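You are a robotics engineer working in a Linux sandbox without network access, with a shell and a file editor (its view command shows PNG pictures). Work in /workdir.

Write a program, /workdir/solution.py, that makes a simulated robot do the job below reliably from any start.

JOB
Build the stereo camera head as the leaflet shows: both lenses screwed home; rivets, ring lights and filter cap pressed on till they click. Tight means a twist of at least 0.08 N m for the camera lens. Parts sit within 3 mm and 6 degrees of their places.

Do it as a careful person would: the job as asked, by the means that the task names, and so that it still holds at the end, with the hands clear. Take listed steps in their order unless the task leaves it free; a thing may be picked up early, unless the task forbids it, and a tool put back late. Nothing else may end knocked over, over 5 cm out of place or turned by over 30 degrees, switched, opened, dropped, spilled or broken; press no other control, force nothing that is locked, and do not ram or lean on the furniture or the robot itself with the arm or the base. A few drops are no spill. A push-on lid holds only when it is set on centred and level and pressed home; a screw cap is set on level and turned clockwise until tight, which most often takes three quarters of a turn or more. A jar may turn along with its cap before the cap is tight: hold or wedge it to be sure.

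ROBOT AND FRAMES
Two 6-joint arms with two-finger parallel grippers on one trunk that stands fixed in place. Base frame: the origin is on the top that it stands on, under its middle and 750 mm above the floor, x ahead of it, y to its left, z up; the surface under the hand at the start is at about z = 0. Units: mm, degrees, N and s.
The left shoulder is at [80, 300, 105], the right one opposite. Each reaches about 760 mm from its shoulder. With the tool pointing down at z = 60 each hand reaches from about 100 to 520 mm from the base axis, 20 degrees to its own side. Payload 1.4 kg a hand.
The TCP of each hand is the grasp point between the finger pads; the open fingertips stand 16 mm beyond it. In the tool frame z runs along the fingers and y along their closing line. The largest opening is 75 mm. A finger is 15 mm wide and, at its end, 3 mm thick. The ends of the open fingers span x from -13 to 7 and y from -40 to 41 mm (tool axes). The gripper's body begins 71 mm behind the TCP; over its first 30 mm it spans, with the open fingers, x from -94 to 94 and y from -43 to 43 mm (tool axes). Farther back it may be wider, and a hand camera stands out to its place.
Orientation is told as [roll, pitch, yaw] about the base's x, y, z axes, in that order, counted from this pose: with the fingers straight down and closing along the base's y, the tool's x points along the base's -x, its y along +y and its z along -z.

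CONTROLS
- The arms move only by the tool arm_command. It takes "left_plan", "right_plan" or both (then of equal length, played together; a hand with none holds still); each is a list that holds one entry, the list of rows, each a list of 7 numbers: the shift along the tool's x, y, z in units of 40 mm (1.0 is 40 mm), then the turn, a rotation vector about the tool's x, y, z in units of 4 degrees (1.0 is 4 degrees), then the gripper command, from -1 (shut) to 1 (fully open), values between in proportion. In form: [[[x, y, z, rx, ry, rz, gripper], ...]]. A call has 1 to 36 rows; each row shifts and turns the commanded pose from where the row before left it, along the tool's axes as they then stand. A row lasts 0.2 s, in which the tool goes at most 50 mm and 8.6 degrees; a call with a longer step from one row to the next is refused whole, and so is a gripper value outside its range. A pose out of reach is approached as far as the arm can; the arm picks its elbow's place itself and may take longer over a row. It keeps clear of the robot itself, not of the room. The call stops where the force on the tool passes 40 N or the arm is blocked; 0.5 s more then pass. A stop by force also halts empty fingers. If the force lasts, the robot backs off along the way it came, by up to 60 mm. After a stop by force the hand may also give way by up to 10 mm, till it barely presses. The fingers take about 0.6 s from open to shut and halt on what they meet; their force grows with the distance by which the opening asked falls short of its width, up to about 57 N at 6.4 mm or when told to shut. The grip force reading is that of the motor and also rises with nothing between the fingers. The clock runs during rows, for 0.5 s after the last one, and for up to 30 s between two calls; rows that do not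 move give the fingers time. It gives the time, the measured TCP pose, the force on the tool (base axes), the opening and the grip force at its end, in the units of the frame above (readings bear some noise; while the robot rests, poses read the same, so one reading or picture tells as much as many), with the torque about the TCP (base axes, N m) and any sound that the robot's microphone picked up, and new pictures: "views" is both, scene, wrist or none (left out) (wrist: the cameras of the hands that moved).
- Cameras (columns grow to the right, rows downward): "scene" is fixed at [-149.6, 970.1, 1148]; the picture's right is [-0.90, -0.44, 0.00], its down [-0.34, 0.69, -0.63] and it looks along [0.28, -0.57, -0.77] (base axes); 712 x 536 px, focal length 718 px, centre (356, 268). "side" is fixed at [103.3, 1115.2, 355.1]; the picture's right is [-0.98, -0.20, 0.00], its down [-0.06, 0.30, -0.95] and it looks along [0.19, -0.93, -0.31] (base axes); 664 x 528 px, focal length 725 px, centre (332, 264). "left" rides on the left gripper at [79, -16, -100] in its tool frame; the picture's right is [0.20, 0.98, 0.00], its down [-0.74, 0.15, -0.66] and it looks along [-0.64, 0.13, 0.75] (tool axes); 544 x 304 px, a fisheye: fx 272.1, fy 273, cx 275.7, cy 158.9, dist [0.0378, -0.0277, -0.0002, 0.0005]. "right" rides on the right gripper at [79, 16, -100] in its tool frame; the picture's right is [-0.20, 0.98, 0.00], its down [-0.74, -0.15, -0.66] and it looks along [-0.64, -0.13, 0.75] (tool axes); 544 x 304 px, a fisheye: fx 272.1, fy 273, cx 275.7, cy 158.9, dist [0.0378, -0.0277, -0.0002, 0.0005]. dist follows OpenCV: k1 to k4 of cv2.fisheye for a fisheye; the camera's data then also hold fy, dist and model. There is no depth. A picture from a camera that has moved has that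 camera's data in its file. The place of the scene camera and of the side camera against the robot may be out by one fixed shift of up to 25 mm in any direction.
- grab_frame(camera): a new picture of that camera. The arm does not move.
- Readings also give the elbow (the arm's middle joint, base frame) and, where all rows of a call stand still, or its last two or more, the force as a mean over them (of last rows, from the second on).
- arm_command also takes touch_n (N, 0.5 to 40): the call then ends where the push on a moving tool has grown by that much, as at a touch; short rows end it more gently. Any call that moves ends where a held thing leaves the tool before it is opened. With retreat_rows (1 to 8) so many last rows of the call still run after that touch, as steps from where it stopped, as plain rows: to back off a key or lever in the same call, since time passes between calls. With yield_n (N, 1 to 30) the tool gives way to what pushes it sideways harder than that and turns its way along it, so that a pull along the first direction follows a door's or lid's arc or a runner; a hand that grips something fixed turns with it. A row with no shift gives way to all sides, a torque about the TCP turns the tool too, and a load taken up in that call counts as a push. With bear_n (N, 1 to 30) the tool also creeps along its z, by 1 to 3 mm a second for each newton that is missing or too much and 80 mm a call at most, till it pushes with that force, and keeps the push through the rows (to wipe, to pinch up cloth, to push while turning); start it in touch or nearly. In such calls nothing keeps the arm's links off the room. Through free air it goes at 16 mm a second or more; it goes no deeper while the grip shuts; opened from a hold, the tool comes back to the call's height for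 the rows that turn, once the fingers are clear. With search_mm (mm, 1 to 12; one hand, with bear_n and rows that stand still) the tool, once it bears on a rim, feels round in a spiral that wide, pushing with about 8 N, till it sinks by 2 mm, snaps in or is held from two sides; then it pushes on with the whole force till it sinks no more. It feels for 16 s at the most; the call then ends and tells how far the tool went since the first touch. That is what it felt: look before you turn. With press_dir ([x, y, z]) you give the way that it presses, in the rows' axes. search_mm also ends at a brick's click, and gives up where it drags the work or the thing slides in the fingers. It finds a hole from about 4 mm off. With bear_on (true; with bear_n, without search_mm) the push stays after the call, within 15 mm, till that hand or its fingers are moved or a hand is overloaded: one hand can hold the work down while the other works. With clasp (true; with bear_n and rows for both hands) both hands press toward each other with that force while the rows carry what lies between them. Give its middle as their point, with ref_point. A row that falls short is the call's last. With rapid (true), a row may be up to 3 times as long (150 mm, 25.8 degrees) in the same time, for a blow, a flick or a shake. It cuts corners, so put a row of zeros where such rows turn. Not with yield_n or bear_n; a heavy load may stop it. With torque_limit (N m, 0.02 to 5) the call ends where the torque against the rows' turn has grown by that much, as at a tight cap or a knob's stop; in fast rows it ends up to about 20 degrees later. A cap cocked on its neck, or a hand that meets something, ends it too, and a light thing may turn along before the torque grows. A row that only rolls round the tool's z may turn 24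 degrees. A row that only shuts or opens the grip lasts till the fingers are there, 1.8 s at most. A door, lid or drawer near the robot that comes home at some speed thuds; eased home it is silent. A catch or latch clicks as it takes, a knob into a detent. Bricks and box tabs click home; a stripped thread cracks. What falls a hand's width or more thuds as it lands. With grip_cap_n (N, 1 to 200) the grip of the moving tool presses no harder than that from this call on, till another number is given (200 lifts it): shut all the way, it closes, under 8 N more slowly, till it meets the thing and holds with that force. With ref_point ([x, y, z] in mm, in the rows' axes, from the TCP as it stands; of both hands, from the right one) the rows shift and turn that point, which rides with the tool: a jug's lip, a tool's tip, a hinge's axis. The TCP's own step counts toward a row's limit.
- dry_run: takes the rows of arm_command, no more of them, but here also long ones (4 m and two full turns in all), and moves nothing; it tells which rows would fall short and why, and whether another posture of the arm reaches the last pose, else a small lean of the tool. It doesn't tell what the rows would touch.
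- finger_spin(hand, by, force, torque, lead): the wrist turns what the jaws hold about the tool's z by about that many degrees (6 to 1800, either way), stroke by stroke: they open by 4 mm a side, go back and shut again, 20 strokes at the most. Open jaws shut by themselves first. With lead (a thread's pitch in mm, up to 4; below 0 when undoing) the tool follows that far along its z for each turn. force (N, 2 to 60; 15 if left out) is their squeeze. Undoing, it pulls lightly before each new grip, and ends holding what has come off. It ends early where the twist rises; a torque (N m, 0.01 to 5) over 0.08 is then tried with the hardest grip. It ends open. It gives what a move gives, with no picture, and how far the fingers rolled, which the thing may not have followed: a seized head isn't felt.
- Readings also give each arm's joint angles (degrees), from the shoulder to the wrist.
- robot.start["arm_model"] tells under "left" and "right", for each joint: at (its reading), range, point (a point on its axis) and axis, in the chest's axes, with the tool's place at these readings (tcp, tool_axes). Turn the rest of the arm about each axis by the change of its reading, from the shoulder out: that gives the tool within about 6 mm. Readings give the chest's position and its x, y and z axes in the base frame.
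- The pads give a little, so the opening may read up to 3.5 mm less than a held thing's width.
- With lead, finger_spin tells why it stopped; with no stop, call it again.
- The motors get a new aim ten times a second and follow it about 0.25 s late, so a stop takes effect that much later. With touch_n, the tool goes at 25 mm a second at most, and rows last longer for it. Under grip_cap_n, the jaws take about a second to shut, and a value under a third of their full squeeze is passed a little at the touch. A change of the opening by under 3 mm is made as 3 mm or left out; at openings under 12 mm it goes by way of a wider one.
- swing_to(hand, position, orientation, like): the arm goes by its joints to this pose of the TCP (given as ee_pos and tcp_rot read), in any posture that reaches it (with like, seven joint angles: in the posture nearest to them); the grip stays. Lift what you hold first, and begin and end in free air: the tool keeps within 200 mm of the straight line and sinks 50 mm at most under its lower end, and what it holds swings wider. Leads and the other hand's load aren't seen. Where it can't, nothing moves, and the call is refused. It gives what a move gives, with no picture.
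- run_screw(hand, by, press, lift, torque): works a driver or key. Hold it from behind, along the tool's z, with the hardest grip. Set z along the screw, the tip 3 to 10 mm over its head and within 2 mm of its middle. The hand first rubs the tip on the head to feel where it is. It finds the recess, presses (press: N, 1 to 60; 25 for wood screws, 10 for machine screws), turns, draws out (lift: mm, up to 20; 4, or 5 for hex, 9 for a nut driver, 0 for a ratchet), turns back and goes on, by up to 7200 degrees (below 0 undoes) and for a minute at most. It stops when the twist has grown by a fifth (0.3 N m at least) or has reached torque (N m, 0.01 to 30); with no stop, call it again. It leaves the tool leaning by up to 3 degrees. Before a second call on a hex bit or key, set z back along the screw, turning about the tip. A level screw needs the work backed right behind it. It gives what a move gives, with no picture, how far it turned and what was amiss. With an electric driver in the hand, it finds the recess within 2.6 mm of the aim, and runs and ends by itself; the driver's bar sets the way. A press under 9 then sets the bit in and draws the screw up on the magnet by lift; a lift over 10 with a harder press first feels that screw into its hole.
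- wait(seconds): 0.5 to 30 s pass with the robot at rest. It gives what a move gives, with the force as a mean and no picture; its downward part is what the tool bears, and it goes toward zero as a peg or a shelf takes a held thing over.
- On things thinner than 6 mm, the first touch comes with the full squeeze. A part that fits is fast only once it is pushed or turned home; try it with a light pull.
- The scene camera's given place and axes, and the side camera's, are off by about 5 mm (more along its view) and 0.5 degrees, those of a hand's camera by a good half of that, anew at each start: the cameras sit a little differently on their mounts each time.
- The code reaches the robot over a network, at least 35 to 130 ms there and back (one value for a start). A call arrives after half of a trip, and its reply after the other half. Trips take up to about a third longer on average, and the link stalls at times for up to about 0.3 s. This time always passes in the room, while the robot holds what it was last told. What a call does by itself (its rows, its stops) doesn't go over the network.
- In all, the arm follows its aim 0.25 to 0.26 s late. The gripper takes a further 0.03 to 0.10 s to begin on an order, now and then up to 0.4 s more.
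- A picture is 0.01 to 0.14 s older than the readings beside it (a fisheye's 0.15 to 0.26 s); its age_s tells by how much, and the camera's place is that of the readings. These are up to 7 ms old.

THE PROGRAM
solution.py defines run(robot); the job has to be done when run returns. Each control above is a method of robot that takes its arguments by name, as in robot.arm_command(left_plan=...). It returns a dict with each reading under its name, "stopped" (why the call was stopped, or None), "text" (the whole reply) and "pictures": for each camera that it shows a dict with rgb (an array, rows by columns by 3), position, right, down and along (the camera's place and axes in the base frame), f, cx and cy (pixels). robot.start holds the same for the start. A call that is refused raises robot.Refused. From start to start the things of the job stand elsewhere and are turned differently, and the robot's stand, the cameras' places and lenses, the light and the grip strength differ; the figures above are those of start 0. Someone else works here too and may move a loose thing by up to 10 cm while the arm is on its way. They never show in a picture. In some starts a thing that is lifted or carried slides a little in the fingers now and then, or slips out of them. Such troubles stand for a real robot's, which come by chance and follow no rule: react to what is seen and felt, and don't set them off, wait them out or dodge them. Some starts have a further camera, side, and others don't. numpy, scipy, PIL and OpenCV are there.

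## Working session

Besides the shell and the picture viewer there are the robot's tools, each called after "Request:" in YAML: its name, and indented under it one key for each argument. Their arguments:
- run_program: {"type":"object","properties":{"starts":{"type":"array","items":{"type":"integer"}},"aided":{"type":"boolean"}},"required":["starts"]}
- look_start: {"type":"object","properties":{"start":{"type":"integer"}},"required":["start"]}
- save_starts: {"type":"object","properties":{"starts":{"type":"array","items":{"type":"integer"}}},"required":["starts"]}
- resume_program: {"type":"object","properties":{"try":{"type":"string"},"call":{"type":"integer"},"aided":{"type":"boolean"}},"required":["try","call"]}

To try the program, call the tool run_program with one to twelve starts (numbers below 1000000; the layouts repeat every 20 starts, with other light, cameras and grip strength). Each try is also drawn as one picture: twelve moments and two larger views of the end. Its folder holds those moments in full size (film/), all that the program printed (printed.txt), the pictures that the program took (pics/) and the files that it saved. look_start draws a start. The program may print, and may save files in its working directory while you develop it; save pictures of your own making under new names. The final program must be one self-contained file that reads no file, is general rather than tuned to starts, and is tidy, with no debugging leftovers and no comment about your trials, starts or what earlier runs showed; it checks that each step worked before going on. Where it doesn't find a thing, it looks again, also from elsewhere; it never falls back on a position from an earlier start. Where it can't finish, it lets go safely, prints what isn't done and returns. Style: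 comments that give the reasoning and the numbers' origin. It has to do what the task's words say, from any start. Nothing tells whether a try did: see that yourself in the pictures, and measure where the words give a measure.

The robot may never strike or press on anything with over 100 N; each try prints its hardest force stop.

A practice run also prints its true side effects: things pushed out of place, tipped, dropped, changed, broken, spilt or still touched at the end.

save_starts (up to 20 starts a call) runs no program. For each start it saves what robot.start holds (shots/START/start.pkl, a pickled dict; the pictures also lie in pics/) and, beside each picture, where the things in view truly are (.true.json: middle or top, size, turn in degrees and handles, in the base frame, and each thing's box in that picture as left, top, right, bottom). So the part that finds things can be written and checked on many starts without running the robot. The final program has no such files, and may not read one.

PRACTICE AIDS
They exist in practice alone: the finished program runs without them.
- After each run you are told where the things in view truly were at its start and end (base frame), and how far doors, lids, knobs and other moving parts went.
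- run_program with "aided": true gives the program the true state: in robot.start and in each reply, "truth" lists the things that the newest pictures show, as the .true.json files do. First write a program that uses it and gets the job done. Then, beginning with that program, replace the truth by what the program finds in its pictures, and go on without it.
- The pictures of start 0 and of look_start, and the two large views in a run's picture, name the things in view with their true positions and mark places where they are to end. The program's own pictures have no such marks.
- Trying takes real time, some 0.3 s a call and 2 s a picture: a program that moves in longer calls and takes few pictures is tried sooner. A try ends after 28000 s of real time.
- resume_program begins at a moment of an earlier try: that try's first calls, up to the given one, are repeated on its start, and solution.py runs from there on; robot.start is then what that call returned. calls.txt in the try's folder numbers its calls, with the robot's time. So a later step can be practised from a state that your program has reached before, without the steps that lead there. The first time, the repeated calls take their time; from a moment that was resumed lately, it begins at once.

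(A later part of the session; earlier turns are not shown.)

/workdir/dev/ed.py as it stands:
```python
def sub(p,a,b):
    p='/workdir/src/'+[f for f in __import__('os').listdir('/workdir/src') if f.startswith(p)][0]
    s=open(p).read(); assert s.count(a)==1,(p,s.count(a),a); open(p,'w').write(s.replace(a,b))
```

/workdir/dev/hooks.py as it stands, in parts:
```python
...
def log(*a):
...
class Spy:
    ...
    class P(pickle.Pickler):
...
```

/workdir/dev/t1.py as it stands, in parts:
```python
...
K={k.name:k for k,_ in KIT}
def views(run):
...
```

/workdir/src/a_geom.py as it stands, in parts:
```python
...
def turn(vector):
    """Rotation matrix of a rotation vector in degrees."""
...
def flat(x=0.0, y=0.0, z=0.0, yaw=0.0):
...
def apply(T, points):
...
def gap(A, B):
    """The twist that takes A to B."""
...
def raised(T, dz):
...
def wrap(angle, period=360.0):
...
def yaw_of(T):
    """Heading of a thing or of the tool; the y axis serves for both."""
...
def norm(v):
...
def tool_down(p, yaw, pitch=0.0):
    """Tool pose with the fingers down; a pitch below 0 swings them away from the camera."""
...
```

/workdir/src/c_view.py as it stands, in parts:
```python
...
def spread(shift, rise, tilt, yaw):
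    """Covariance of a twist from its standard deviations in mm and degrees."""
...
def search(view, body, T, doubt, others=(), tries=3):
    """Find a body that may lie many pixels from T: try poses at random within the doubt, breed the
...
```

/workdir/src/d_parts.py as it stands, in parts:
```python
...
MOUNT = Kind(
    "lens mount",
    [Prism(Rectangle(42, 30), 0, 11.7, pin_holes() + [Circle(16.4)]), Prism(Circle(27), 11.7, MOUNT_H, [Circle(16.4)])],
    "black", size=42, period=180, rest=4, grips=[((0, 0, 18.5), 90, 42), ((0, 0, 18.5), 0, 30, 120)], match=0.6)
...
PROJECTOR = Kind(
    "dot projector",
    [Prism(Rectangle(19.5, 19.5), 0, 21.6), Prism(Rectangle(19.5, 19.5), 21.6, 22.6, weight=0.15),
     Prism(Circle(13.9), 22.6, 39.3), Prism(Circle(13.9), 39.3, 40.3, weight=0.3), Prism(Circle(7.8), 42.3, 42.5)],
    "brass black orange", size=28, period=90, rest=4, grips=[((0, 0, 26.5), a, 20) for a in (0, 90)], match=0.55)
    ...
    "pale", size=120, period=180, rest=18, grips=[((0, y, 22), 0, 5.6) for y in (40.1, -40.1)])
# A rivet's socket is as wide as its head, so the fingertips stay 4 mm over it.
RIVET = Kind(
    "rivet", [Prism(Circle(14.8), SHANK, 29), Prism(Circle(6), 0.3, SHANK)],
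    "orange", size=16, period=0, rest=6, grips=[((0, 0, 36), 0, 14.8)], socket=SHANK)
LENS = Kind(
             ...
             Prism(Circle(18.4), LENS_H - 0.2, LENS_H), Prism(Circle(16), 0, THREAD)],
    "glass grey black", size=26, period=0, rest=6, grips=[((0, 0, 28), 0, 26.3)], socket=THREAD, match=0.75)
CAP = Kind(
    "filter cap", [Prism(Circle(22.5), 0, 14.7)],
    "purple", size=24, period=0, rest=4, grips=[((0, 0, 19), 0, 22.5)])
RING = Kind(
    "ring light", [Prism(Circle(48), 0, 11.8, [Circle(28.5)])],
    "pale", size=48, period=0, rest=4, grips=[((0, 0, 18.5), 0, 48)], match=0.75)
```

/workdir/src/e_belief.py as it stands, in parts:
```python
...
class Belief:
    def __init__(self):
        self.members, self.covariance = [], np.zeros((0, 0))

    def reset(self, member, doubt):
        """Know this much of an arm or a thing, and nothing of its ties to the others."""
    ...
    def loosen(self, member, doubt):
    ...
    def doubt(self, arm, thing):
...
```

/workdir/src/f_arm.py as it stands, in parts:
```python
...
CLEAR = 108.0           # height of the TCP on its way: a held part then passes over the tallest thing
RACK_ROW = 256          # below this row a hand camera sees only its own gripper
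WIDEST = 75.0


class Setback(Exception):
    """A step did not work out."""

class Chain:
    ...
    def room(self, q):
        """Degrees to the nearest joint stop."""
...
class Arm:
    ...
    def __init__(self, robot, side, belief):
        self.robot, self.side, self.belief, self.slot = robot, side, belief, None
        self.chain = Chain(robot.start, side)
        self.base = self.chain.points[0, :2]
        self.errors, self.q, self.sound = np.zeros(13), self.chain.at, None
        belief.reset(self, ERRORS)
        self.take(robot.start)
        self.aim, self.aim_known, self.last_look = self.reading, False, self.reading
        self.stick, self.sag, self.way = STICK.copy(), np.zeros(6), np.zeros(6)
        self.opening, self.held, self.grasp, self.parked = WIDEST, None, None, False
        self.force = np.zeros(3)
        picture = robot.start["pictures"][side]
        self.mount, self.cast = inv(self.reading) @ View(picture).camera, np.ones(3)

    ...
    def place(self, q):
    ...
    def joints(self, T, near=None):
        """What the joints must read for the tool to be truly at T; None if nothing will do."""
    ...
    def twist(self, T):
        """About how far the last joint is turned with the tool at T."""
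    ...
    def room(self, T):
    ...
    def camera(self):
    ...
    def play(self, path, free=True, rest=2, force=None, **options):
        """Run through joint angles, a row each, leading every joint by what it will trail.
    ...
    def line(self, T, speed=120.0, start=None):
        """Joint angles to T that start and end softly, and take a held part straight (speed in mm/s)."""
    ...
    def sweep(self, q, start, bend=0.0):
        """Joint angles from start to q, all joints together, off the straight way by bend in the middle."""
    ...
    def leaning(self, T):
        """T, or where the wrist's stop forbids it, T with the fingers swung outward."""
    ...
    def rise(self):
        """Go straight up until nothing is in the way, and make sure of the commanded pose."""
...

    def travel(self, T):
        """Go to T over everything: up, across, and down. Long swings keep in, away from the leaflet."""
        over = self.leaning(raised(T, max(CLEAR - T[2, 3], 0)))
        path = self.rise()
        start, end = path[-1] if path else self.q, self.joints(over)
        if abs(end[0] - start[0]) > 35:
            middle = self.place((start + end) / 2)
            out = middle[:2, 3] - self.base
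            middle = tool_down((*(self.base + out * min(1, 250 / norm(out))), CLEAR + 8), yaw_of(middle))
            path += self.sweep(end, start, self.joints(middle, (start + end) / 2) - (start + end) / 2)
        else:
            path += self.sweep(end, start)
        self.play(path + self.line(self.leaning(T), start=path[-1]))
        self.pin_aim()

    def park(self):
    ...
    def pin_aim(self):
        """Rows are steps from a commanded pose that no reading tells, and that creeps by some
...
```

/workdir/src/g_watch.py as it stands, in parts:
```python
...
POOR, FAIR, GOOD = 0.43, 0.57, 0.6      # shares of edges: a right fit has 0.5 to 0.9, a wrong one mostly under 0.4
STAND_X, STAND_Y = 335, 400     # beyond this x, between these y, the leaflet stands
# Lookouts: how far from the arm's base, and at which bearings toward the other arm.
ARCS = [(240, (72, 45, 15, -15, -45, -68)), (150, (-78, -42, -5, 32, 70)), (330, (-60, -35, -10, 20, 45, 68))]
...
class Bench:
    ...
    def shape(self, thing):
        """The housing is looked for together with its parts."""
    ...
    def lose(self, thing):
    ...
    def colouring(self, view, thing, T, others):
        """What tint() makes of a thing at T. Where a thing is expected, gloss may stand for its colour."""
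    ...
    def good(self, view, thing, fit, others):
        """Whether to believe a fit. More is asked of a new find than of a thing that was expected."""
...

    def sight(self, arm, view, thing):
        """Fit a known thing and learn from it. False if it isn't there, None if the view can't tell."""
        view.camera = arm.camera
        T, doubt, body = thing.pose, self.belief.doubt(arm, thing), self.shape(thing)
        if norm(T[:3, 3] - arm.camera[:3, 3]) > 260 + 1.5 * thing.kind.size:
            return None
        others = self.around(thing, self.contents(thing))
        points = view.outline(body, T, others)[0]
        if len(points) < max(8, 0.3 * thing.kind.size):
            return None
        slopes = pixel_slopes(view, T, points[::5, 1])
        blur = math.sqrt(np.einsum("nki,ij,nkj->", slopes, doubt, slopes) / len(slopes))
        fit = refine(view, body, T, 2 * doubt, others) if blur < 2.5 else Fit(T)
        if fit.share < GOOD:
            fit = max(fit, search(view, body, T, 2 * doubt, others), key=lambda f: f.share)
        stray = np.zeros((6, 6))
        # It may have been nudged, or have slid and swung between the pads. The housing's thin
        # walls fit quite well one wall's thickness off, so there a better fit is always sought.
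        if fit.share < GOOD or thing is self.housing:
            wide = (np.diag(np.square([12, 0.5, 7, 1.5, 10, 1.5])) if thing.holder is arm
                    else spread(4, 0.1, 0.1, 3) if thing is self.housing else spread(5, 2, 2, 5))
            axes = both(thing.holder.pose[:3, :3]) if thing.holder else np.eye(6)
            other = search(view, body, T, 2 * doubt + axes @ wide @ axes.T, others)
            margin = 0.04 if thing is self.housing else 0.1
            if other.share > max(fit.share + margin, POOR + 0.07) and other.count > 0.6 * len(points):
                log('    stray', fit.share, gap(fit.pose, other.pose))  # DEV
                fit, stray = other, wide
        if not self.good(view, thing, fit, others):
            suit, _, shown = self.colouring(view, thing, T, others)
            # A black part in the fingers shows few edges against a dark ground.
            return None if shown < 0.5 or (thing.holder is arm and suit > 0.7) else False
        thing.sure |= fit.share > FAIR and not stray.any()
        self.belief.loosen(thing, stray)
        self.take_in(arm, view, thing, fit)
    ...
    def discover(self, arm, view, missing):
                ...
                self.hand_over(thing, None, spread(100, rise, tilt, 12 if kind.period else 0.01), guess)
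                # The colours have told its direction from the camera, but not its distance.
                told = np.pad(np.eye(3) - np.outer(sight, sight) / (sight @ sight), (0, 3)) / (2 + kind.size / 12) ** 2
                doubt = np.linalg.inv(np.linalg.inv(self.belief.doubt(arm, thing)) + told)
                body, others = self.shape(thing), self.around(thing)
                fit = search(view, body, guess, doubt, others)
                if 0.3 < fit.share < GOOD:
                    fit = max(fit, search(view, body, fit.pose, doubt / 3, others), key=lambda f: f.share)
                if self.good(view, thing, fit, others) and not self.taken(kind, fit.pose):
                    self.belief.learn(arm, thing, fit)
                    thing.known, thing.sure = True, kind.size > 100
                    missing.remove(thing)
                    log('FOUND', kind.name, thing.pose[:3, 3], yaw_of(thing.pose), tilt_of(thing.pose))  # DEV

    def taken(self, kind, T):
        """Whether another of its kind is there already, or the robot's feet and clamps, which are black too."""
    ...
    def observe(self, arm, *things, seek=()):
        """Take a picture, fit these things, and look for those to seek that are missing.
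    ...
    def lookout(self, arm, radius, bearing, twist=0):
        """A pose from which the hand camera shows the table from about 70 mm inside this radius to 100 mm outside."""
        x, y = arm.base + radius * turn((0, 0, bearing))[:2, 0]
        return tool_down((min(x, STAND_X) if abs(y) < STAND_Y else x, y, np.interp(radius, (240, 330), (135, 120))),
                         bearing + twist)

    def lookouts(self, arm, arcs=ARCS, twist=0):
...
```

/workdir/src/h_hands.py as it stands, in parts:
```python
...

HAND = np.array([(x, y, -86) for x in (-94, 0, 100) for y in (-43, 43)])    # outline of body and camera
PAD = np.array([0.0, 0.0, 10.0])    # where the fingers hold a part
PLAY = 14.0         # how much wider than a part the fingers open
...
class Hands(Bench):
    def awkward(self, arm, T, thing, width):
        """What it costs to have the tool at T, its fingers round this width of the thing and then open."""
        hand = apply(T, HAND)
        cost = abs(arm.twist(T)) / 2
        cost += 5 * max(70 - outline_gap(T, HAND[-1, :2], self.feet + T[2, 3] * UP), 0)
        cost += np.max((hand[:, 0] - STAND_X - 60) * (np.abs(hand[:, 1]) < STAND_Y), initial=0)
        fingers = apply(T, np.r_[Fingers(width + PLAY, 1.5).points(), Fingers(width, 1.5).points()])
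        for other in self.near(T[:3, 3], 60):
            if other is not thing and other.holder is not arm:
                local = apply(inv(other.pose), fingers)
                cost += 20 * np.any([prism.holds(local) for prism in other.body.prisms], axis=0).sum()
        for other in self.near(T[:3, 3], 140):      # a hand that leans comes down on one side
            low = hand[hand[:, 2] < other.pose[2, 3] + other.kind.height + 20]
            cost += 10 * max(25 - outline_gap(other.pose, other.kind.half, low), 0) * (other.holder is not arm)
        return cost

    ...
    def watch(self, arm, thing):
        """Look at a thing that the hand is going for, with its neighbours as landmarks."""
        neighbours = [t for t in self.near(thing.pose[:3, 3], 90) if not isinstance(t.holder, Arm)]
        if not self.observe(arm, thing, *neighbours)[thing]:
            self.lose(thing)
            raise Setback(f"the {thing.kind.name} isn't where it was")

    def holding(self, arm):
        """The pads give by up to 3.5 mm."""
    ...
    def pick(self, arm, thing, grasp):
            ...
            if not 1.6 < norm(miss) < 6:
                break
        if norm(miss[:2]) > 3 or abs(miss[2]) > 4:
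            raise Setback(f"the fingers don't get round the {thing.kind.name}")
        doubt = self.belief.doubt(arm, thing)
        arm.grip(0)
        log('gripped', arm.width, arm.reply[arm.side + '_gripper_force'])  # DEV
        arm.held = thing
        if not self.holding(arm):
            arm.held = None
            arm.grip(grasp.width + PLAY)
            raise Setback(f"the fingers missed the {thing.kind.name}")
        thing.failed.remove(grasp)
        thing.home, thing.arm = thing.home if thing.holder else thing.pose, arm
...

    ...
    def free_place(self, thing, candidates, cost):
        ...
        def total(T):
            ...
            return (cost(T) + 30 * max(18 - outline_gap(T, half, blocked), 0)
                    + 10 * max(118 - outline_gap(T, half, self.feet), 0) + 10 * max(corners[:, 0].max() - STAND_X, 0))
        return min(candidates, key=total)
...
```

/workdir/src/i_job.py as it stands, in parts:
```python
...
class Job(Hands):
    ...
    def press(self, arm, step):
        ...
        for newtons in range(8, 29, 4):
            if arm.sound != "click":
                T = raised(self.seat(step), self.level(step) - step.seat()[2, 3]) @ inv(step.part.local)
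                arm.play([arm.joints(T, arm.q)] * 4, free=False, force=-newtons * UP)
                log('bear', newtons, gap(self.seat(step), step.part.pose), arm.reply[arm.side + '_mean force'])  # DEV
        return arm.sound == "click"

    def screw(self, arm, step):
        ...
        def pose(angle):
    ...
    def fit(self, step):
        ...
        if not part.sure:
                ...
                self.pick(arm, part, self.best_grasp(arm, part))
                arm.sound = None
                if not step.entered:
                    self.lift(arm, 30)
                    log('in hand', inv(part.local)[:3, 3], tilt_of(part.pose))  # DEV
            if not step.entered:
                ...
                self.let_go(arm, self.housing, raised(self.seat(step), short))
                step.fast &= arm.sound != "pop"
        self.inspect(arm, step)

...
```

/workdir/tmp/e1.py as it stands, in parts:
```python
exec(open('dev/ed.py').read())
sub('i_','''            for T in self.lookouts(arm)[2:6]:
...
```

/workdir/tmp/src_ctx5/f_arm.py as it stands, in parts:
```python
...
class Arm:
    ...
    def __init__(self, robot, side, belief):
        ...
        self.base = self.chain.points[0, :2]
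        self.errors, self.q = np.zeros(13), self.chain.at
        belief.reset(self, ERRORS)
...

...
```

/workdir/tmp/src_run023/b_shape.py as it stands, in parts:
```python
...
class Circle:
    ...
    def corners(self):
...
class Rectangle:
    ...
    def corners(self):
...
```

```bash
cd /workdir && cp -r src src_024 && python - <<'E'
exec(open('dev/ed.py').read())
# 1. sounds belong to the room, and count until the fingers are clear
sub('e_','''        self.members, self.covariance = [], np.zeros((0, 0))
''','''        self.members, self.covariance = [], np.zeros((0, 0))
        self.latched = False    # whether the last sound was a catch taking, not one letting go again
''')
sub('f_','''        self.errors, self.q, self.sound = np.zeros(13), self.chain.at, None''','''        self.errors, self.q = np.zeros(13), self.chain.at''')
sub('f_','''        for sound in re.findall(r"\\b(snap|click|pop)", reply["text"]):      # a catch takes, or lets go again
            self.sound = "pop" if sound == "pop" else "click"
''','''        for sound in re.findall(r"\\b(snap|click|pop)", reply["text"]):
            self.belief.latched = sound != "pop"
''')
sub('i_','''            if arm.sound != "click":
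''','''            if not self.belief.latched:
''')
sub('i_','''        return arm.sound == "click"
''','''        return self.belief.latched
''')
sub('i_','''                arm.sound = None
                if not step.entered:
''','''                if not step.entered:
                    self.belief.latched = False
''')
sub('i_','''                step.fast &= arm.sound != "pop"
''','''                if step.finish == self.press:   # a catch may take or let go as the fingers open
                    step.fast = self.belief.latched
''')
# 2. higher grasps, and a check of the width
sub('d_','''# A rivet's socket is as wide as its head, so the fingertips stay 4 mm over it.''','''# A rivet's socket is as wide as its head, so the fingertips stay 6 mm over it.''')
sub('d_','grips=[((0, 0, 36), 0, 14.8)]','grips=[((0, 0, 38), 0, 14.8)]')
sub('d_','grips=[((0, 0, 28), 0, 26.3)]','grips=[((0, 0, 29.5), 0, 26.3)]')
sub('d_','grips=[((0, 0, 19), 0, 22.5)]','grips=[((0, 0, 20.5), 0, 22.5)]')
sub('d_','grips=[((0, 0, 18.5), 0, 48)]','grips=[((0, 0, 19.5), 0, 48)]')
sub('h_','''        if not self.holding(arm):
            arm.held = None
''','''        # Round a rivet alone the pads give by 1.4 mm. If less, they pinch its socket and would lift the tray.
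        if not self.holding(arm) or (thing.kind is RIVET and not thing.holder and arm.width > grasp.width - 1.05):
            arm.held = None
''')
# 3. the fence before the leaflet
sub('f_','''WIDEST = 75.0
''','''WIDEST = 75.0
HAND = np.array([(x, y, -86) for x in (-94, 0, 100) for y in (-43, 43)])    # outline of body and camera
# The leaflet stands loose between the trays: its foot beyond this x and within these y, leaning back this much.
STAND_X, STAND_Y, STAND_LEAN = 360, 480, 0.45
''')
sub('h_','''HAND = np.array([(x, y, -86) for x in (-94, 0, 100) for y in (-43, 43)])    # outline of body and camera
''','')
sub('g_','''STAND_X, STAND_Y = 335, 400     # beyond this x, between these y, the leaflet stands
''','')
sub('f_','''    def travel(self, T):
        """Go to T over everything: up, across, and down. Long swings keep in, away from the leaflet."""
        over = self.leaning(raised(T, max(CLEAR - T[2, 3], 0)))
        path = self.rise()
        start, end = path[-1] if path else self.q, self.joints(over)
        if abs(end[0] - start[0]) > 35:
            middle = self.place((start + end) / 2)
            out = middle[:2, 3] - self.base
            middle = tool_down((*(self.base + out * min(1, 250 / norm(out))), CLEAR + 8), yaw_of(middle))
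            path += self.sweep(end, start, self.joints(middle, (start + end) / 2) - (start + end) / 2)
        else:
            path += self.sweep(end, start)
        self.play(path + self.line(self.leaning(T), start=path[-1]))
        self.pin_aim()
''','''    def overhang(self, T):
        """How far the hand at T, or what it holds, reaches into where the leaflet may stand."""
        points = HAND
        if self.held:
            points = np.r_[HAND, apply(self.held.local, self.held.kind.margin @ np.eye(2, 3))]
        x, y, z = apply(T, points).T
        return np.max(x - STAND_LEAN * z - STAND_X, where=np.abs(y) < STAND_Y, initial=0)

    def keep_in(self, path):
        """The same way between the same ends, but drawn back from the leaflet, by ramps of 10 mm a row."""
        poses, rows = [self.place(q) for q in path], np.arange(len(path))
        back = ([self.overhang(T) for T in poses] - 10 * np.abs(rows[:, None] - rows)).max(1)
        inner = [self.joints(flat(x=-by) @ T, q) for by, T, q in zip(back, poses, path)]
        if any(self.chain.room(q) < -3 for q in inner):
            raise Setback(f"the {self.side} arm can't get past the leaflet")
        going = self.line(self.place(inner[0]), start=path[0]) if back[0] > 3 else []
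        coming = self.line(poses[-1], start=inner[-1]) if back[-1] > 3 else []
        return going + inner[1:] + coming

    def travel(self, T):
        """Go to T over everything: up, across, and down."""
        over = self.leaning(raised(T, max(CLEAR - T[2, 3], 0)))
        path = self.rise()
        start, end = path[-1] if path else self.q, self.joints(over)
        bend = 0.0
        if abs(end[0] - start[0]) > 35:     # on a long swing the arm draws in to 250 mm from its base
            middle = self.place((start + end) / 2)
            out = middle[:2, 3] - self.base
            middle = tool_down((*(self.base + out * min(1, 250 / norm(out))), CLEAR + 8), yaw_of(middle))
            bend = self.joints(middle, (start + end) / 2) - (start + end) / 2
        path += self.keep_in([start] + self.sweep(end, start, bend))
        self.play(path + self.line(self.leaning(T), start=path[-1]))
        self.pin_aim()
''')
sub('g_','''        x, y = arm.base + radius * turn((0, 0, bearing))[:2, 0]
        return tool_down((min(x, STAND_X) if abs(y) < STAND_Y else x, y, np.interp(radius, (240, 330), (135, 120))),
                         bearing + twist)
''','''        x, y = arm.base + radius * turn((0, 0, bearing))[:2, 0]
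        T = tool_down((x, y, np.interp(radius, (240, 330), (135, 120))), bearing + twist)
        return flat(x=-arm.overhang(T)) @ T
''')
sub('h_','''        cost = abs(arm.twist(T)) / 2
''','''        cost = abs(arm.twist(T)) / 2 + arm.overhang(T)
''')
sub('h_','''        cost += np.max((hand[:, 0] - STAND_X - 60) * (np.abs(hand[:, 1]) < STAND_Y), initial=0)
''','')
sub('h_','10 * max(corners[:, 0].max() - STAND_X, 0))','10 * max(corners[:, 0].max() + 25 - STAND_X, 0))')
# 5. strays must stand out from the ground
sub('g_','''            if other.share > max(fit.share + margin, POOR + 0.07) and other.count > 0.6 * len(points):
''','''            if (other.share > max(fit.share + margin, POOR + 0.07) and other.count > 0.6 * len(points)
                    and (thing is self.housing or self.colouring(view, thing, other.pose, others)[1] > 0.25)):
''')
E
grep -n 'sound' src/*; cat dev/common.py; grep -v -E 'head pan' runs/024_start32/log.txt | grep -E 'mount' | head -40
```

```text
src/e_belief.py:45:        self.latched = False    # whether the last sound was a catch taking, not one letting go again
src/f_arm.py:89:        for sound in re.findall(r"\b(snap|click|pop)", reply["text"]):
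src/f_arm.py:90:            self.belief.latched = sound != "pop"
import glob,json,os,pickle,sys,time
import numpy as np
from PIL import Image
np.set_printoptions(precision=2,suppress=True,linewidth=220)
sys.path.insert(0,'/workdir')
from mont import mont
for _f in sorted(glob.glob('/workdir/src/*.py')): exec(compile(open(_f).read(),_f,'exec'))
def loadpic(png):
    p=json.load(open(png[:-4]+'.json')); p['rgb']=np.asarray(Image.open(png).convert('RGB')); return p
def overlay(view,items,s=3,crop=None,gamma=0.65,pad=25):
    im=(255*(view.rgb/255)**gamma).astype(np.uint8)
    im=cv2.resize(im,None,fx=s,fy=s,interpolation=cv2.INTER_CUBIC); allu=[]
    for it in items:
        body,T=it[:2]; col=it[2] if len(it)>2 else (255,0,0)
        p,t,w=view.outline(body,T,[i[:2] for i in items if i[0] is not body or i[1] is not T])
        if not len(p): continue
        uv,n=view.traces(T,p,t); allu.append(uv.reshape(-1,2))
        for u in uv[:,1::2].reshape(-1,2):
            x,y=((u+0.5)*s-0.5).round().astype(int); im[y,x]=col
            if s>=3: im[y,min(x+1,im.shape[1]-1)]=col; im[min(y+1,im.shape[0]-1),x]=col
    if crop=='auto' and allu:
        u=np.concatenate(allu); crop=(*np.maximum(u.min(0)-pad,0),*(u.max(0)+pad))
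    if crop is not None and crop!='auto':
        c=[int(v*s) for v in crop]; im=im[c[1]:c[3],c[0]:c[2]]
    return np.ascontiguousarray(im)
def mount0(h):
    s=1 if h=='left' else -1
    R=np.c_[[0.203*s,0.979,0],[-0.739,0.153*s,-0.657],[-0.643,0.133*s,0.754]]
    return frame([78.7,-16.2*s,-100],Rotation.from_matrix(R).as_matrix())
def rpose(r,h):
    return frame(r[h+'_ee_pos'],Rotation.from_euler('xyz',r[h+'_tcp_rot'],degrees=True).as_matrix()@FINGERS_DOWN)
def logviews(run,h):
    log=pickle.load(open(f'/workdir/runs/{run}/log.pkl','rb')); E=[e['r'] for e in log if h in e['r'].get('pictures',{})]
    r=[r for r in E if r[h+'_grip_width']>70]
    Ms=[]
    for x in r[:5]:
        v=View(x['pictures'][h],mount0(h)); f=search(v,Fingers(x[h+'_grip_width']),np.eye(4),np.diag(np.square([2.5,2.5,2.5,.3,.3,.3]))); Ms.append((f.share,f.pose))
    M=inv(max(Ms,key=lambda a:a[0])[1])@mount0(h)
    out=[]
    for x in E:
        v=View(x['pictures'][h],rpose(x,h)@M); v.mask(Fingers(x[h+"_grip_width"],0.8).hulls,inv(M)); v.blind[256:]=True; v.r=x; v.M=M; out.append(v)
    return out,[(round(a,2),gap(np.eye(4),b)) for a,b in Ms]
def camdoubt(view,T,mm=5,deg=2.5):
    # object twist caused by tool error about the TCP
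    tcp=(view.camera@inv(view.M))[:3,3]; d=T[:3,3]-tcp
    A=np.eye(6); A[:3,3:]=-np.array([[0,-d[2],d[1]],[d[2],0,-d[0]],[-d[1],d[0],0]])*np.pi/180
    return A@spread(mm,mm,deg,deg)@A.T
def truth(run,name):
    s=int(run.split('start')[1])%20; T={}
    for f in glob.glob(f'/workdir/shots/{s}/pics/*.true.json'):
        for t in json.load(open(f))['things']:
            if t['name']==name: T[tuple(t['centre'])]=flat(*t['centre'][:2],t['foot_top_z'][0],t['yaw'])
    return list(T.values())
def bundle(make,D,free,items,rounds=(3,2,2,1.5),sig=3.0):
    """items: [view,T,doubt,prior,others]"""
    D=dict(D); D0=dict(D)
    for reach in rounds:
        B=make(D); Bp=[make({**D,k:D[k]+1e-3}) for k in free]
        H=np.eye(len(free))/sig**2; g=np.array([D0[k]-D[k] for k in free])/sig**2; shares=[]
        for it in items:
            v,T,doubt,prior,others=it
            f=refine(v,B,T,doubt,others,prior=prior,reaches=(reach,reach)); it[1]=T=f.pose; shares.append(f.share)
            p,t,w=v.outline(B,T,others)
            if len(p)<8: continue
            uv,n=v.traces(T,p,t); o,s=nearest_steps(v,uv,n,reach)
            Jp=np.einsum('nk,nkj->nj',n.mean(1),pixel_slopes(v,T,p.mean(1))); Jd=[]
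            eye=(inv(T)@v.camera)[:3,3]
            for b in Bp:
                p2=b.seen_from(eye)[0]; d=np.linalg.norm(p[:,None,1]-p2[None,:,1],axis=-1); k=d.argmin(1)
                Jd.append(np.where(d.min(1)<0.01,((v.project(apply(T,p2[k]))-uv)*n).sum(-1).mean(1)/1e-3,0))
            Jd=np.array(Jd).T; W=w*s**2/(s**2+16)/0.25/(1+(o/(0.7*reach))**2)**2
            S=np.linalg.inv(doubt); Hpp=Jp.T@(Jp*W[:,None])+S; Hdp=Jd.T@(Jp*W[:,None]); gp=Jp.T@(W*o)+S@gap(T,prior)
            H+=Jd.T@(Jd*W[:,None])-Hdp@np.linalg.solve(Hpp,Hdp.T); g+=Jd.T@(W*o)-Hdp@np.linalg.solve(Hpp,gp)
        d=np.linalg.solve(H,g); sd=np.sqrt(np.diag(np.linalg.inv(H)))
        for k,x in zip(free,d): D[k]+=x
    print(' '.join(f'{k}={D[k]:.2f}({s:.2f})' for k,s in zip(free,sd)),'share %.2f'%np.mean(shares))
    return D
def plots(panels,cols,out='/workdir/tmp/a.png',w=260,h=200):
    """panels: list of (title,[(x,y,colour)])"""
    ims=[]
    for title,sets in panels:
        im=np.full((h,w,3),255,np.uint8); X=np.concatenate([np.ravel(s[0]) for s in sets]); Y=np.concatenate([np.ravel(s[1]) for s in sets])
        for x,y,c in sets:
            for a,b in zip(np.ravel(x),np.ravel(y)): cv2.circle(im,(int(8+(a-X.min())/(np.ptp(X)+1e-9)*(w-16)),int(h-8-(b-Y.min())/(np.ptp(Y)+1e-9)*(h-30))),2,c,-1)
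        cv2.putText(im,'%s x%.1f..%.1f y%.2f..%.2f'%(title,X.min(),X.max(),Y.min(),Y.max()),(3,12),0,0.36,(0,0,0)); im[-1]=im[:,-1]=0; ims.append(im)
    mont(ims,out,cols)
   5     6 mount 0.82 [-2.71  1.13  6.73 -0.13  0.22  0.28]
  12    14 mount 0.75 [ 1.28  1.85  0.92 -0.05  0.21 -0.01]
  23    33     lens mount share 0.62 n 90 tint 0.51 0.74 [ 9.    7.65  0.83  0.17  0.11 -3.85]
  23    33 FOUND lens mount [231.75 463.92   4.1 ] 161.13 0.09
  23    33     lens mount share 0.61 n 73 tint 0.58 0.86 [ -1.42  44.07   0.78  -0.01   0.02 -11.41]
  26    38     lens mount share 0.54 n 127 tint 0.77 0.86 [-0.21 -1.08  1.18  0.15 -0.07 -0.39]
  26    38     lens mount share 0.85 n 106 tint 0.62 0.90 [-2.06  9.    0.79  0.14  0.15  1.06]
  26    38 FOUND lens mount [230.13 528.01   4.11] 91.07 0.11
  29    42     lens mount share 0.54 n 136 tint 0.76 0.88 [-0.42 -0.3   0.63  0.37  0.13  0.45]
  29    42     lens mount share 0.77 n 120 tint 0.88 0.82 [ 0.04 -0.31  0.35  0.05  0.14 -0.35]
  32    45     lens mount share 0.66 n 80 tint 0.88 0.89 [ 0.03 -0.25  0.1   0.06 -0.15 -0.01]
  32    45     lens mount share 0.84 n 126 tint 0.75 0.90 [ 0.16 -0.08 -0.05 -0.02 -0.08  0.11]
  35    48     lens mount share 0.57 n 122 tint 0.79 0.86 [ 0.54  0.33 -0.44  0.13  0.03 -0.12]
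  35    48     lens mount share 0.84 n 98 tint 0.77 0.89 [ 0.32  0.22 -0.33  0.1   0.01  0.12]
  38    52     lens mount share 0.52 n 127 tint 0.81 0.83 [ 0.06  0.11 -0.1   0.15  0.15 -0.27]
  38    52     lens mount share 0.83 n 118 tint 0.85 0.86 [ 0.24  0.27 -0.3   0.07 -0.03 -0.03]
  41    56     lens mount share 0.56 n 129 tint 0.77 0.84 [-0.03 -0.02  0.02  0.03  0.17 -0.06]
 111   168     lens mount share 0.76 n 16 tint 0.85 0.39 [ 0.16  0.14 -0.17  0.02 -0.05  0.07]
 113   170     lens mount share 0.74 n 27 tint 0.92 0.40 [ 0.08 -0.11  0.04  0.04  0.04  0.06]
 116   175     lens mount share 0.75 n 38 tint 0.94 0.34 [ 0.04 -0.04 -0.03  0.06 -0.    0.08]
 138   211     lens mount share 0.38 n 26 tint 0.85 0.54 [ 0.16 -0.05 -0.13  0.02  0.    0.02]
 138   211     lens mount share 0.85 n 83 tint 0.77 0.89 [0.03 0.12 0.18 0.25 0.1  0.01]
 140   212     lens mount share 0.52 n 35 tint 0.83 0.70 [ 0.24 -0.03 -0.17  0.01  0.01  0.11]
 140   212     lens mount share 0.85 n 96 tint 0.72 0.90 [-0.03  0.02  0.15  0.15  0.14  0.07]
 143   218     lens mount share 0.57 n 41 tint 0.87 0.65 [ 0.05 -0.06  0.04 -0.01  0.05  0.08]
 143   218     lens mount share 0.86 n 93 tint 0.69 0.87 [-0.2  -0.04  0.44  0.05  0.22  0.03]
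 171   264 grasp lens mount 26.09 0 1.10 0.38
 174   271     lens mount share 0.76 n 118 tint 0.91 0.84 [-0.56  0.53 -0.15 -0.05  0.01 -0.02]
 174   271     lens mount share 0.54 n 119 tint 0.87 0.91 [-0.01 -0.08 -0.08 -0.01 -0.05 -0.06]
 176   272     lens mount share 0.79 n 115 tint 0.95 0.82 [ 0.51 -0.28 -0.11 -0.03 -0.15 -0.11]
 176   272     lens mount share 0.52 n 117 tint 0.88 0.89 [-0.16 -0.1   0.01  0.04  0.   -0.13]
 178   275     lens mount share 0.70 n 114 tint 0.94 0.65 [-0.4   0.44 -0.11 -0.06 -0.15 -0.06]
 178   275     lens mount share 0.52 n 117 tint 0.83 0.86 [ 0.04 -0.07 -0.19 -0.02 -0.03  0.1 ]
 181   279     lens mount share 0.67 n 88 tint 0.95 0.86 [ 0.28 -1.27 -0.16 -0.53  0.02 -0.06]
 184   286     lens mount share 0.70 n 89 tint 0.94 0.91 [-0.18 -0.11  0.1  -0.14  0.01 -0.14]
 188   294     lens mount share 0.70 n 90 tint 0.96 0.90 [-0.09 -0.09  0.12 -0.23 -0.11 -0.05]
 192   302     lens mount share 0.66 n 88 tint 0.93 0.87 [ 0.03 -0.02  0.06 -0.11 -0.21 -0.11]
 196   311     lens mount share 0.68 n 88 tint 0.93 0.90 [-0.03 -0.02  0.05 -0.04 -0.07 -0.03]
 199   315     lens mount share 0.75 n 89 tint 0.93 0.78 [-0.06  0.   -0.08  0.1   0.3   0.15]
 203   320     lens mount share 0.74 n 116 tint 0.94 0.80 [-0.47 -0.31  1.    0.    0.09  0.74]
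```

```bash
cd /workdir && cat > dev/t6.py <<'E'
import sys; args=sys.argv[1:]; sys.argv=sys.argv[:1]
exec(open('/workdir/dev/t1.py').read().split("if __name__")[0])
for run in args:
    for n,v,d in views(run):
        if n>260: break
        for name,T,held,used in d['things']:
            k=K[name]
            if k not in (MOUNT,PROJECTOR) or held or T[2,3]>8 or not used: continue
            if norm(T[:3,3]-v.camera[:3,3])>260+1.5*k.size: continue
            others=[(K[a].body,P) for a,P,_,_ in d['things'] if P is not T and norm(P[:3,3]-T[:3,3])<160]
            D=spread(1,.5,.5,1); f=search(v,k.body,T,D,others)
            if f.count<12 or not 0.3<f.share<0.72: continue
            t=time.time()
            fits=[search(v,k.body,f.pose@flat(yaw=y),D+spread(1,.1,.1,12),others,2) for y in range(30,k.period,30)]
            fits=[g for g in fits if abs(wrap(yaw_of(g.pose)-yaw_of(f.pose),k.period))>10]
            if not fits: continue
            b=max(fits,key=lambda g:g.share)
            print(run,n,name,'%.2f n%d -> %.2f n%d  d%.0f %s'%(f.share,f.count,b.share,b.count,wrap(yaw_of(b.pose)-yaw_of(f.pose),k.period),'BETTER' if b.share>f.share+0.04 else ''),'%.2fs'%(time.time()-t))
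E
(python dev/t6.py 024_start32 024_start33 024_start30 024_start31 024_start34 024_start41 > tmp/t6a.txt &
python dev/t6.py 024_start35 024_start36 024_start37 024_start38 024_start39 024_start49 > tmp/t6b.txt; wait); cat tmp/t6?.txt | grep BETTER; cat tmp/t6?.txt | wc -l; head -30 tmp/t6b.txt
```

```text
024_start32 23 lens mount 0.62 n90 -> 0.87 n74  d-70 BETTER 0.28s
024_start32 26 lens mount 0.54 n127 -> 0.83 n109  d-70 BETTER 0.24s
024_start32 29 lens mount 0.55 n136 -> 0.80 n135  d-70 BETTER 0.18s
024_start32 32 lens mount 0.67 n80 -> 0.89 n78  d-70 BETTER 0.23s
024_start32 35 lens mount 0.56 n122 -> 0.85 n125  d-70 BETTER 0.55s
024_start32 38 lens mount 0.53 n127 -> 0.80 n119  d-69 BETTER 0.26s
024_start32 41 lens mount 0.56 n129 -> 0.85 n117  d-70 BETTER 0.36s
024_start32 138 lens mount 0.38 n26 -> 0.79 n17  d-70 BETTER 0.24s
024_start32 140 lens mount 0.53 n35 -> 0.81 n32  d-70 BETTER 0.28s
024_start32 143 lens mount 0.59 n41 -> 0.78 n42  d-70 BETTER 0.30s
024_start32 174 lens mount 0.55 n119 -> 0.85 n124  d-69 BETTER 0.35s
024_start32 176 lens mount 0.54 n117 -> 0.86 n121  d-69 BETTER 0.34s
024_start32 178 lens mount 0.53 n117 -> 0.84 n117  d-70 BETTER 0.36s
024_start32 206 lens mount 0.49 n118 -> 0.79 n111  d-69 BETTER 0.32s
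024_start32 208 lens mount 0.49 n115 -> 0.79 n104  d-69 BETTER 0.30s
024_start32 211 lens mount 0.48 n114 -> 0.77 n104  d-70 BETTER 0.26s
024_start32 215 lens mount 0.40 n124 -> 0.75 n119  d-70 BETTER 0.31s
024_start33 23 lens mount 0.62 n93 -> 0.87 n79  d-70 BETTER 0.26s
024_start33 26 lens mount 0.47 n128 -> 0.83 n110  d-69 BETTER 0.35s
024_start33 29 lens mount 0.54 n135 -> 0.79 n133  d-69 BETTER 0.36s
024_start33 32 lens mount 0.61 n74 -> 0.86 n71  d-69 BETTER 0.28s
024_start33 35 lens mount 0.55 n122 -> 0.84 n125  d-69 BETTER 0.30s
024_start33 38 lens mount 0.47 n127 -> 0.78 n119  d-69 BETTER 0.32s
024_start33 41 lens mount 0.59 n128 -> 0.84 n119  d-69 BETTER 0.29s
024_start33 148 lens mount 0.31 n22 -> 0.77 n13  d-69 BETTER 0.23s
024_start33 150 lens mount 0.43 n27 -> 0.77 n19  d-69 BETTER 0.19s
024_start33 152 lens mount 0.43 n32 -> 0.72 n29  d-69 BETTER 0.21s
024_start33 175 lens mount 0.52 n121 -> 0.85 n124  d-69 BETTER 0.30s
024_start33 177 lens mount 0.54 n117 -> 0.87 n120  d-69 BETTER 0.31s
024_start33 179 lens mount 0.55 n117 -> 0.87 n114  d-69 BETTER 0.32s
024_start33 203 lens mount 0.50 n119 -> 0.78 n125  d-69 BETTER 0.33s
024_start33 205 lens mount 0.50 n117 -> 0.79 n118  d-69 BETTER 0.66s
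024_start33 208 lens mount 0.47 n115 -> 0.78 n104  d-69 BETTER 0.48s
024_start33 212 lens mount 0.40 n110 -> 0.74 n118  d-69 BETTER 0.61s
024_start38 29 lens mount 0.55 n26 -> 0.61 n10  d29 BETTER 0.31s
149
024_start36 26 lens mount 0.70 n112 -> 0.49 n127  d54  0.27s
024_start36 29 lens mount 0.69 n136 -> 0.53 n126  d65  0.38s
024_start36 38 lens mount 0.67 n118 -> 0.49 n119  d-55  0.37s
024_start36 38 lens mount 0.68 n129 -> 0.47 n113  d-67  0.35s
024_start36 41 lens mount 0.68 n121 -> 0.48 n117  d-66  0.33s
024_start36 135 dot projector 0.66 n83 -> 0.66 n72  d-35  0.12s
024_start36 138 lens mount 0.67 n33 -> 0.54 n37  d37  0.25s
024_start36 140 lens mount 0.69 n38 -> 0.56 n39  d70  0.25s
024_start36 142 lens mount 0.65 n49 -> 0.52 n47  d38  0.26s
024_start36 165 lens mount 0.66 n30 -> 0.59 n27  d32  0.30s
024_start36 167 lens mount 0.67 n39 -> 0.53 n33  d38  0.28s
024_start36 170 lens mount 0.65 n43 -> 0.53 n47  d-70  0.28s
024_start36 192 lens mount 0.70 n119 -> 0.45 n129  d-25  0.33s
024_start36 194 lens mount 0.70 n116 -> 0.47 n104  d-90  0.36s
024_start36 196 lens mount 0.62 n114 -> 0.44 n101  d-82  0.35s
024_start36 220 lens mount 0.69 n119 -> 0.46 n119  d22  0.28s
024_start36 222 lens mount 0.68 n116 -> 0.47 n104  d-90  0.32s
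024_start36 224 lens mount 0.61 n114 -> 0.40 n104  d-70  0.21s
024_start36 249 dot projector 0.66 n101 -> 0.48 n98  d-34  0.09s
024_start37 29 lens mount 0.71 n122 -> 0.48 n124  d-62  0.31s
024_start37 116 dot projector 0.70 n98 -> 0.50 n98  d17  0.14s
024_start37 119 dot projector 0.70 n98 -> 0.47 n99  d-18  0.11s
024_start37 142 lens mount 0.71 n34 -> 0.52 n34  d49  0.17s
024_start37 165 lens mount 0.63 n17 -> 0.34 n28  d-67  0.39s
024_start37 191 lens mount 0.71 n120 -> 0.39 n110  d-69  0.74s
024_start37 193 lens mount 0.71 n116 -> 0.39 n118  d68  0.31s
024_start37 195 lens mount 0.67 n113 -> 0.46 n104  d-90  0.33s
024_start37 197 lens mount 0.64 n114 -> 0.44 n104  d-90  0.34s
024_start37 220 lens mount 0.70 n119 -> 0.39 n123  d68  0.34s
024_start37 224 lens mount 0.67 n113 -> 0.43 n104  d-90  0.33s
```

```bash
cd /workdir && python - <<'E'
exec(open('dev/ed.py').read())
sub('g_','''    def sight(self, arm, view, thing):
''','''    def turn_right(self, view, thing, fit, others):
        """A round barrel fits fairly well at any heading, so a middling fit is tried at other headings too."""
        if thing.kind in (MOUNT, PROJECTOR) and not thing.holder and 0.3 < fit.share < 0.7:
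            best = max((search(view, thing.body, fit.pose @ flat(yaw=yaw), spread(1.5, 0.5, 0.5, 12), others, 2)
                        for yaw in range(30, thing.kind.period, 30)), key=lambda f: f.share)
            if best.share > fit.share + 0.12 and best.count > 25:
                log('    TURNED', fit.share, best.share, gap(fit.pose, best.pose))  # DEV
                thing.local = thing.local @ flat(yaw=yaw_of(best.pose) - yaw_of(fit.pose))
                self.belief.loosen(thing, spread(1, 0, 0, 10))
                return best
        return fit

    def sight(self, arm, view, thing):
''')
sub('g_','''        stray = np.zeros((6, 6))
''','''        fit, stray = self.turn_right(view, thing, fit, others), np.zeros((6, 6))
''')
sub('g_','''        T, doubt, body = thing.pose, self.belief.doubt(arm, thing), self.shape(thing)
''','''        T, doubt, body = thing.pose, self.belief.doubt(arm, thing), self.shape(thing)
''')
sub('g_','''                if self.good(view, thing, fit, others) and not self.taken(kind, fit.pose):
''','''                fit = self.turn_right(view, thing, fit, others)
                if self.good(view, thing, fit, others) and not self.taken(kind, fit.pose):
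''')
sub('h_','''        if not self.observe(arm, thing, *neighbours)[thing]:
            self.lose(thing)
            raise Setback(f"the {thing.kind.name} isn't where it was")
''','''        before = thing.pose
        if not self.observe(arm, thing, *neighbours)[thing]:
            self.lose(thing)
            raise Setback(f"the {thing.kind.name} isn't where it was")
        if abs(gap(before, thing.pose)[5]) > 20:
            raise Setback(f"the {thing.kind.name} lies turned")
''')
E
sed -n '/def sight/,/def take_in/p' src/g_watch.py
```

```text
    def sight(self, arm, view, thing):
        """Fit a known thing and learn from it. False if it isn't there, None if the view can't tell."""
        view.camera = arm.camera
        T, doubt, body = thing.pose, self.belief.doubt(arm, thing), self.shape(thing)
        if norm(T[:3, 3] - arm.camera[:3, 3]) > 260 + 1.5 * thing.kind.size:
            return None
        others = self.around(thing, self.contents(thing))
        points = view.outline(body, T, others)[0]
        if len(points) < max(8, 0.3 * thing.kind.size):
            return None
        slopes = pixel_slopes(view, T, points[::5, 1])
        blur = math.sqrt(np.einsum("nki,ij,nkj->", slopes, doubt, slopes) / len(slopes))
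        fit = refine(view, body, T, 2 * doubt, others) if blur < 2.5 else Fit(T)
        if fit.share < GOOD:
            fit = max(fit, search(view, body, T, 2 * doubt, others), key=lambda f: f.share)
        fit, stray = self.turn_right(view, thing, fit, others), np.zeros((6, 6))
        # It may have been nudged, or have slid and swung between the pads. The housing's thin
        # walls fit quite well one wall's thickness off, so there a better fit is always sought.
        if fit.share < GOOD or thing is self.housing:
            wide = (np.diag(np.square([12, 0.5, 7, 1.5, 10, 1.5])) if thing.holder is arm
                    else spread(4, 0.1, 0.1, 3) if thing is self.housing else spread(5, 2, 2, 5))
            axes = both(thing.holder.pose[:3, :3]) if thing.holder else np.eye(6)
            other = search(view, body, T, 2 * doubt + axes @ wide @ axes.T, others)
            margin = 0.04 if thing is self.housing else 0.1
            if (other.share > max(fit.share + margin, POOR + 0.07) and other.count > 0.6 * len(points)
                    and (thing is self.housing or self.colouring(view, thing, other.pose, others)[1] > 0.25)):
                log('    stray', fit.share, gap(fit.pose, other.pose))  # DEV
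                fit, stray = other, wide
        if not self.good(view, thing, fit, others):
            suit, _, shown = self.colouring(view, thing, T, others)
            # A black part in the fingers shows few edges against a dark ground.
            return None if shown < 0.5 or (thing.holder is arm and suit > 0.7) else False
        thing.sure |= fit.share > FAIR and not stray.any()
        self.belief.loosen(thing, stray)
        self.take_in(arm, view, thing, fit)
        return True

    def take_in(self, arm, view, thing, fit):
```

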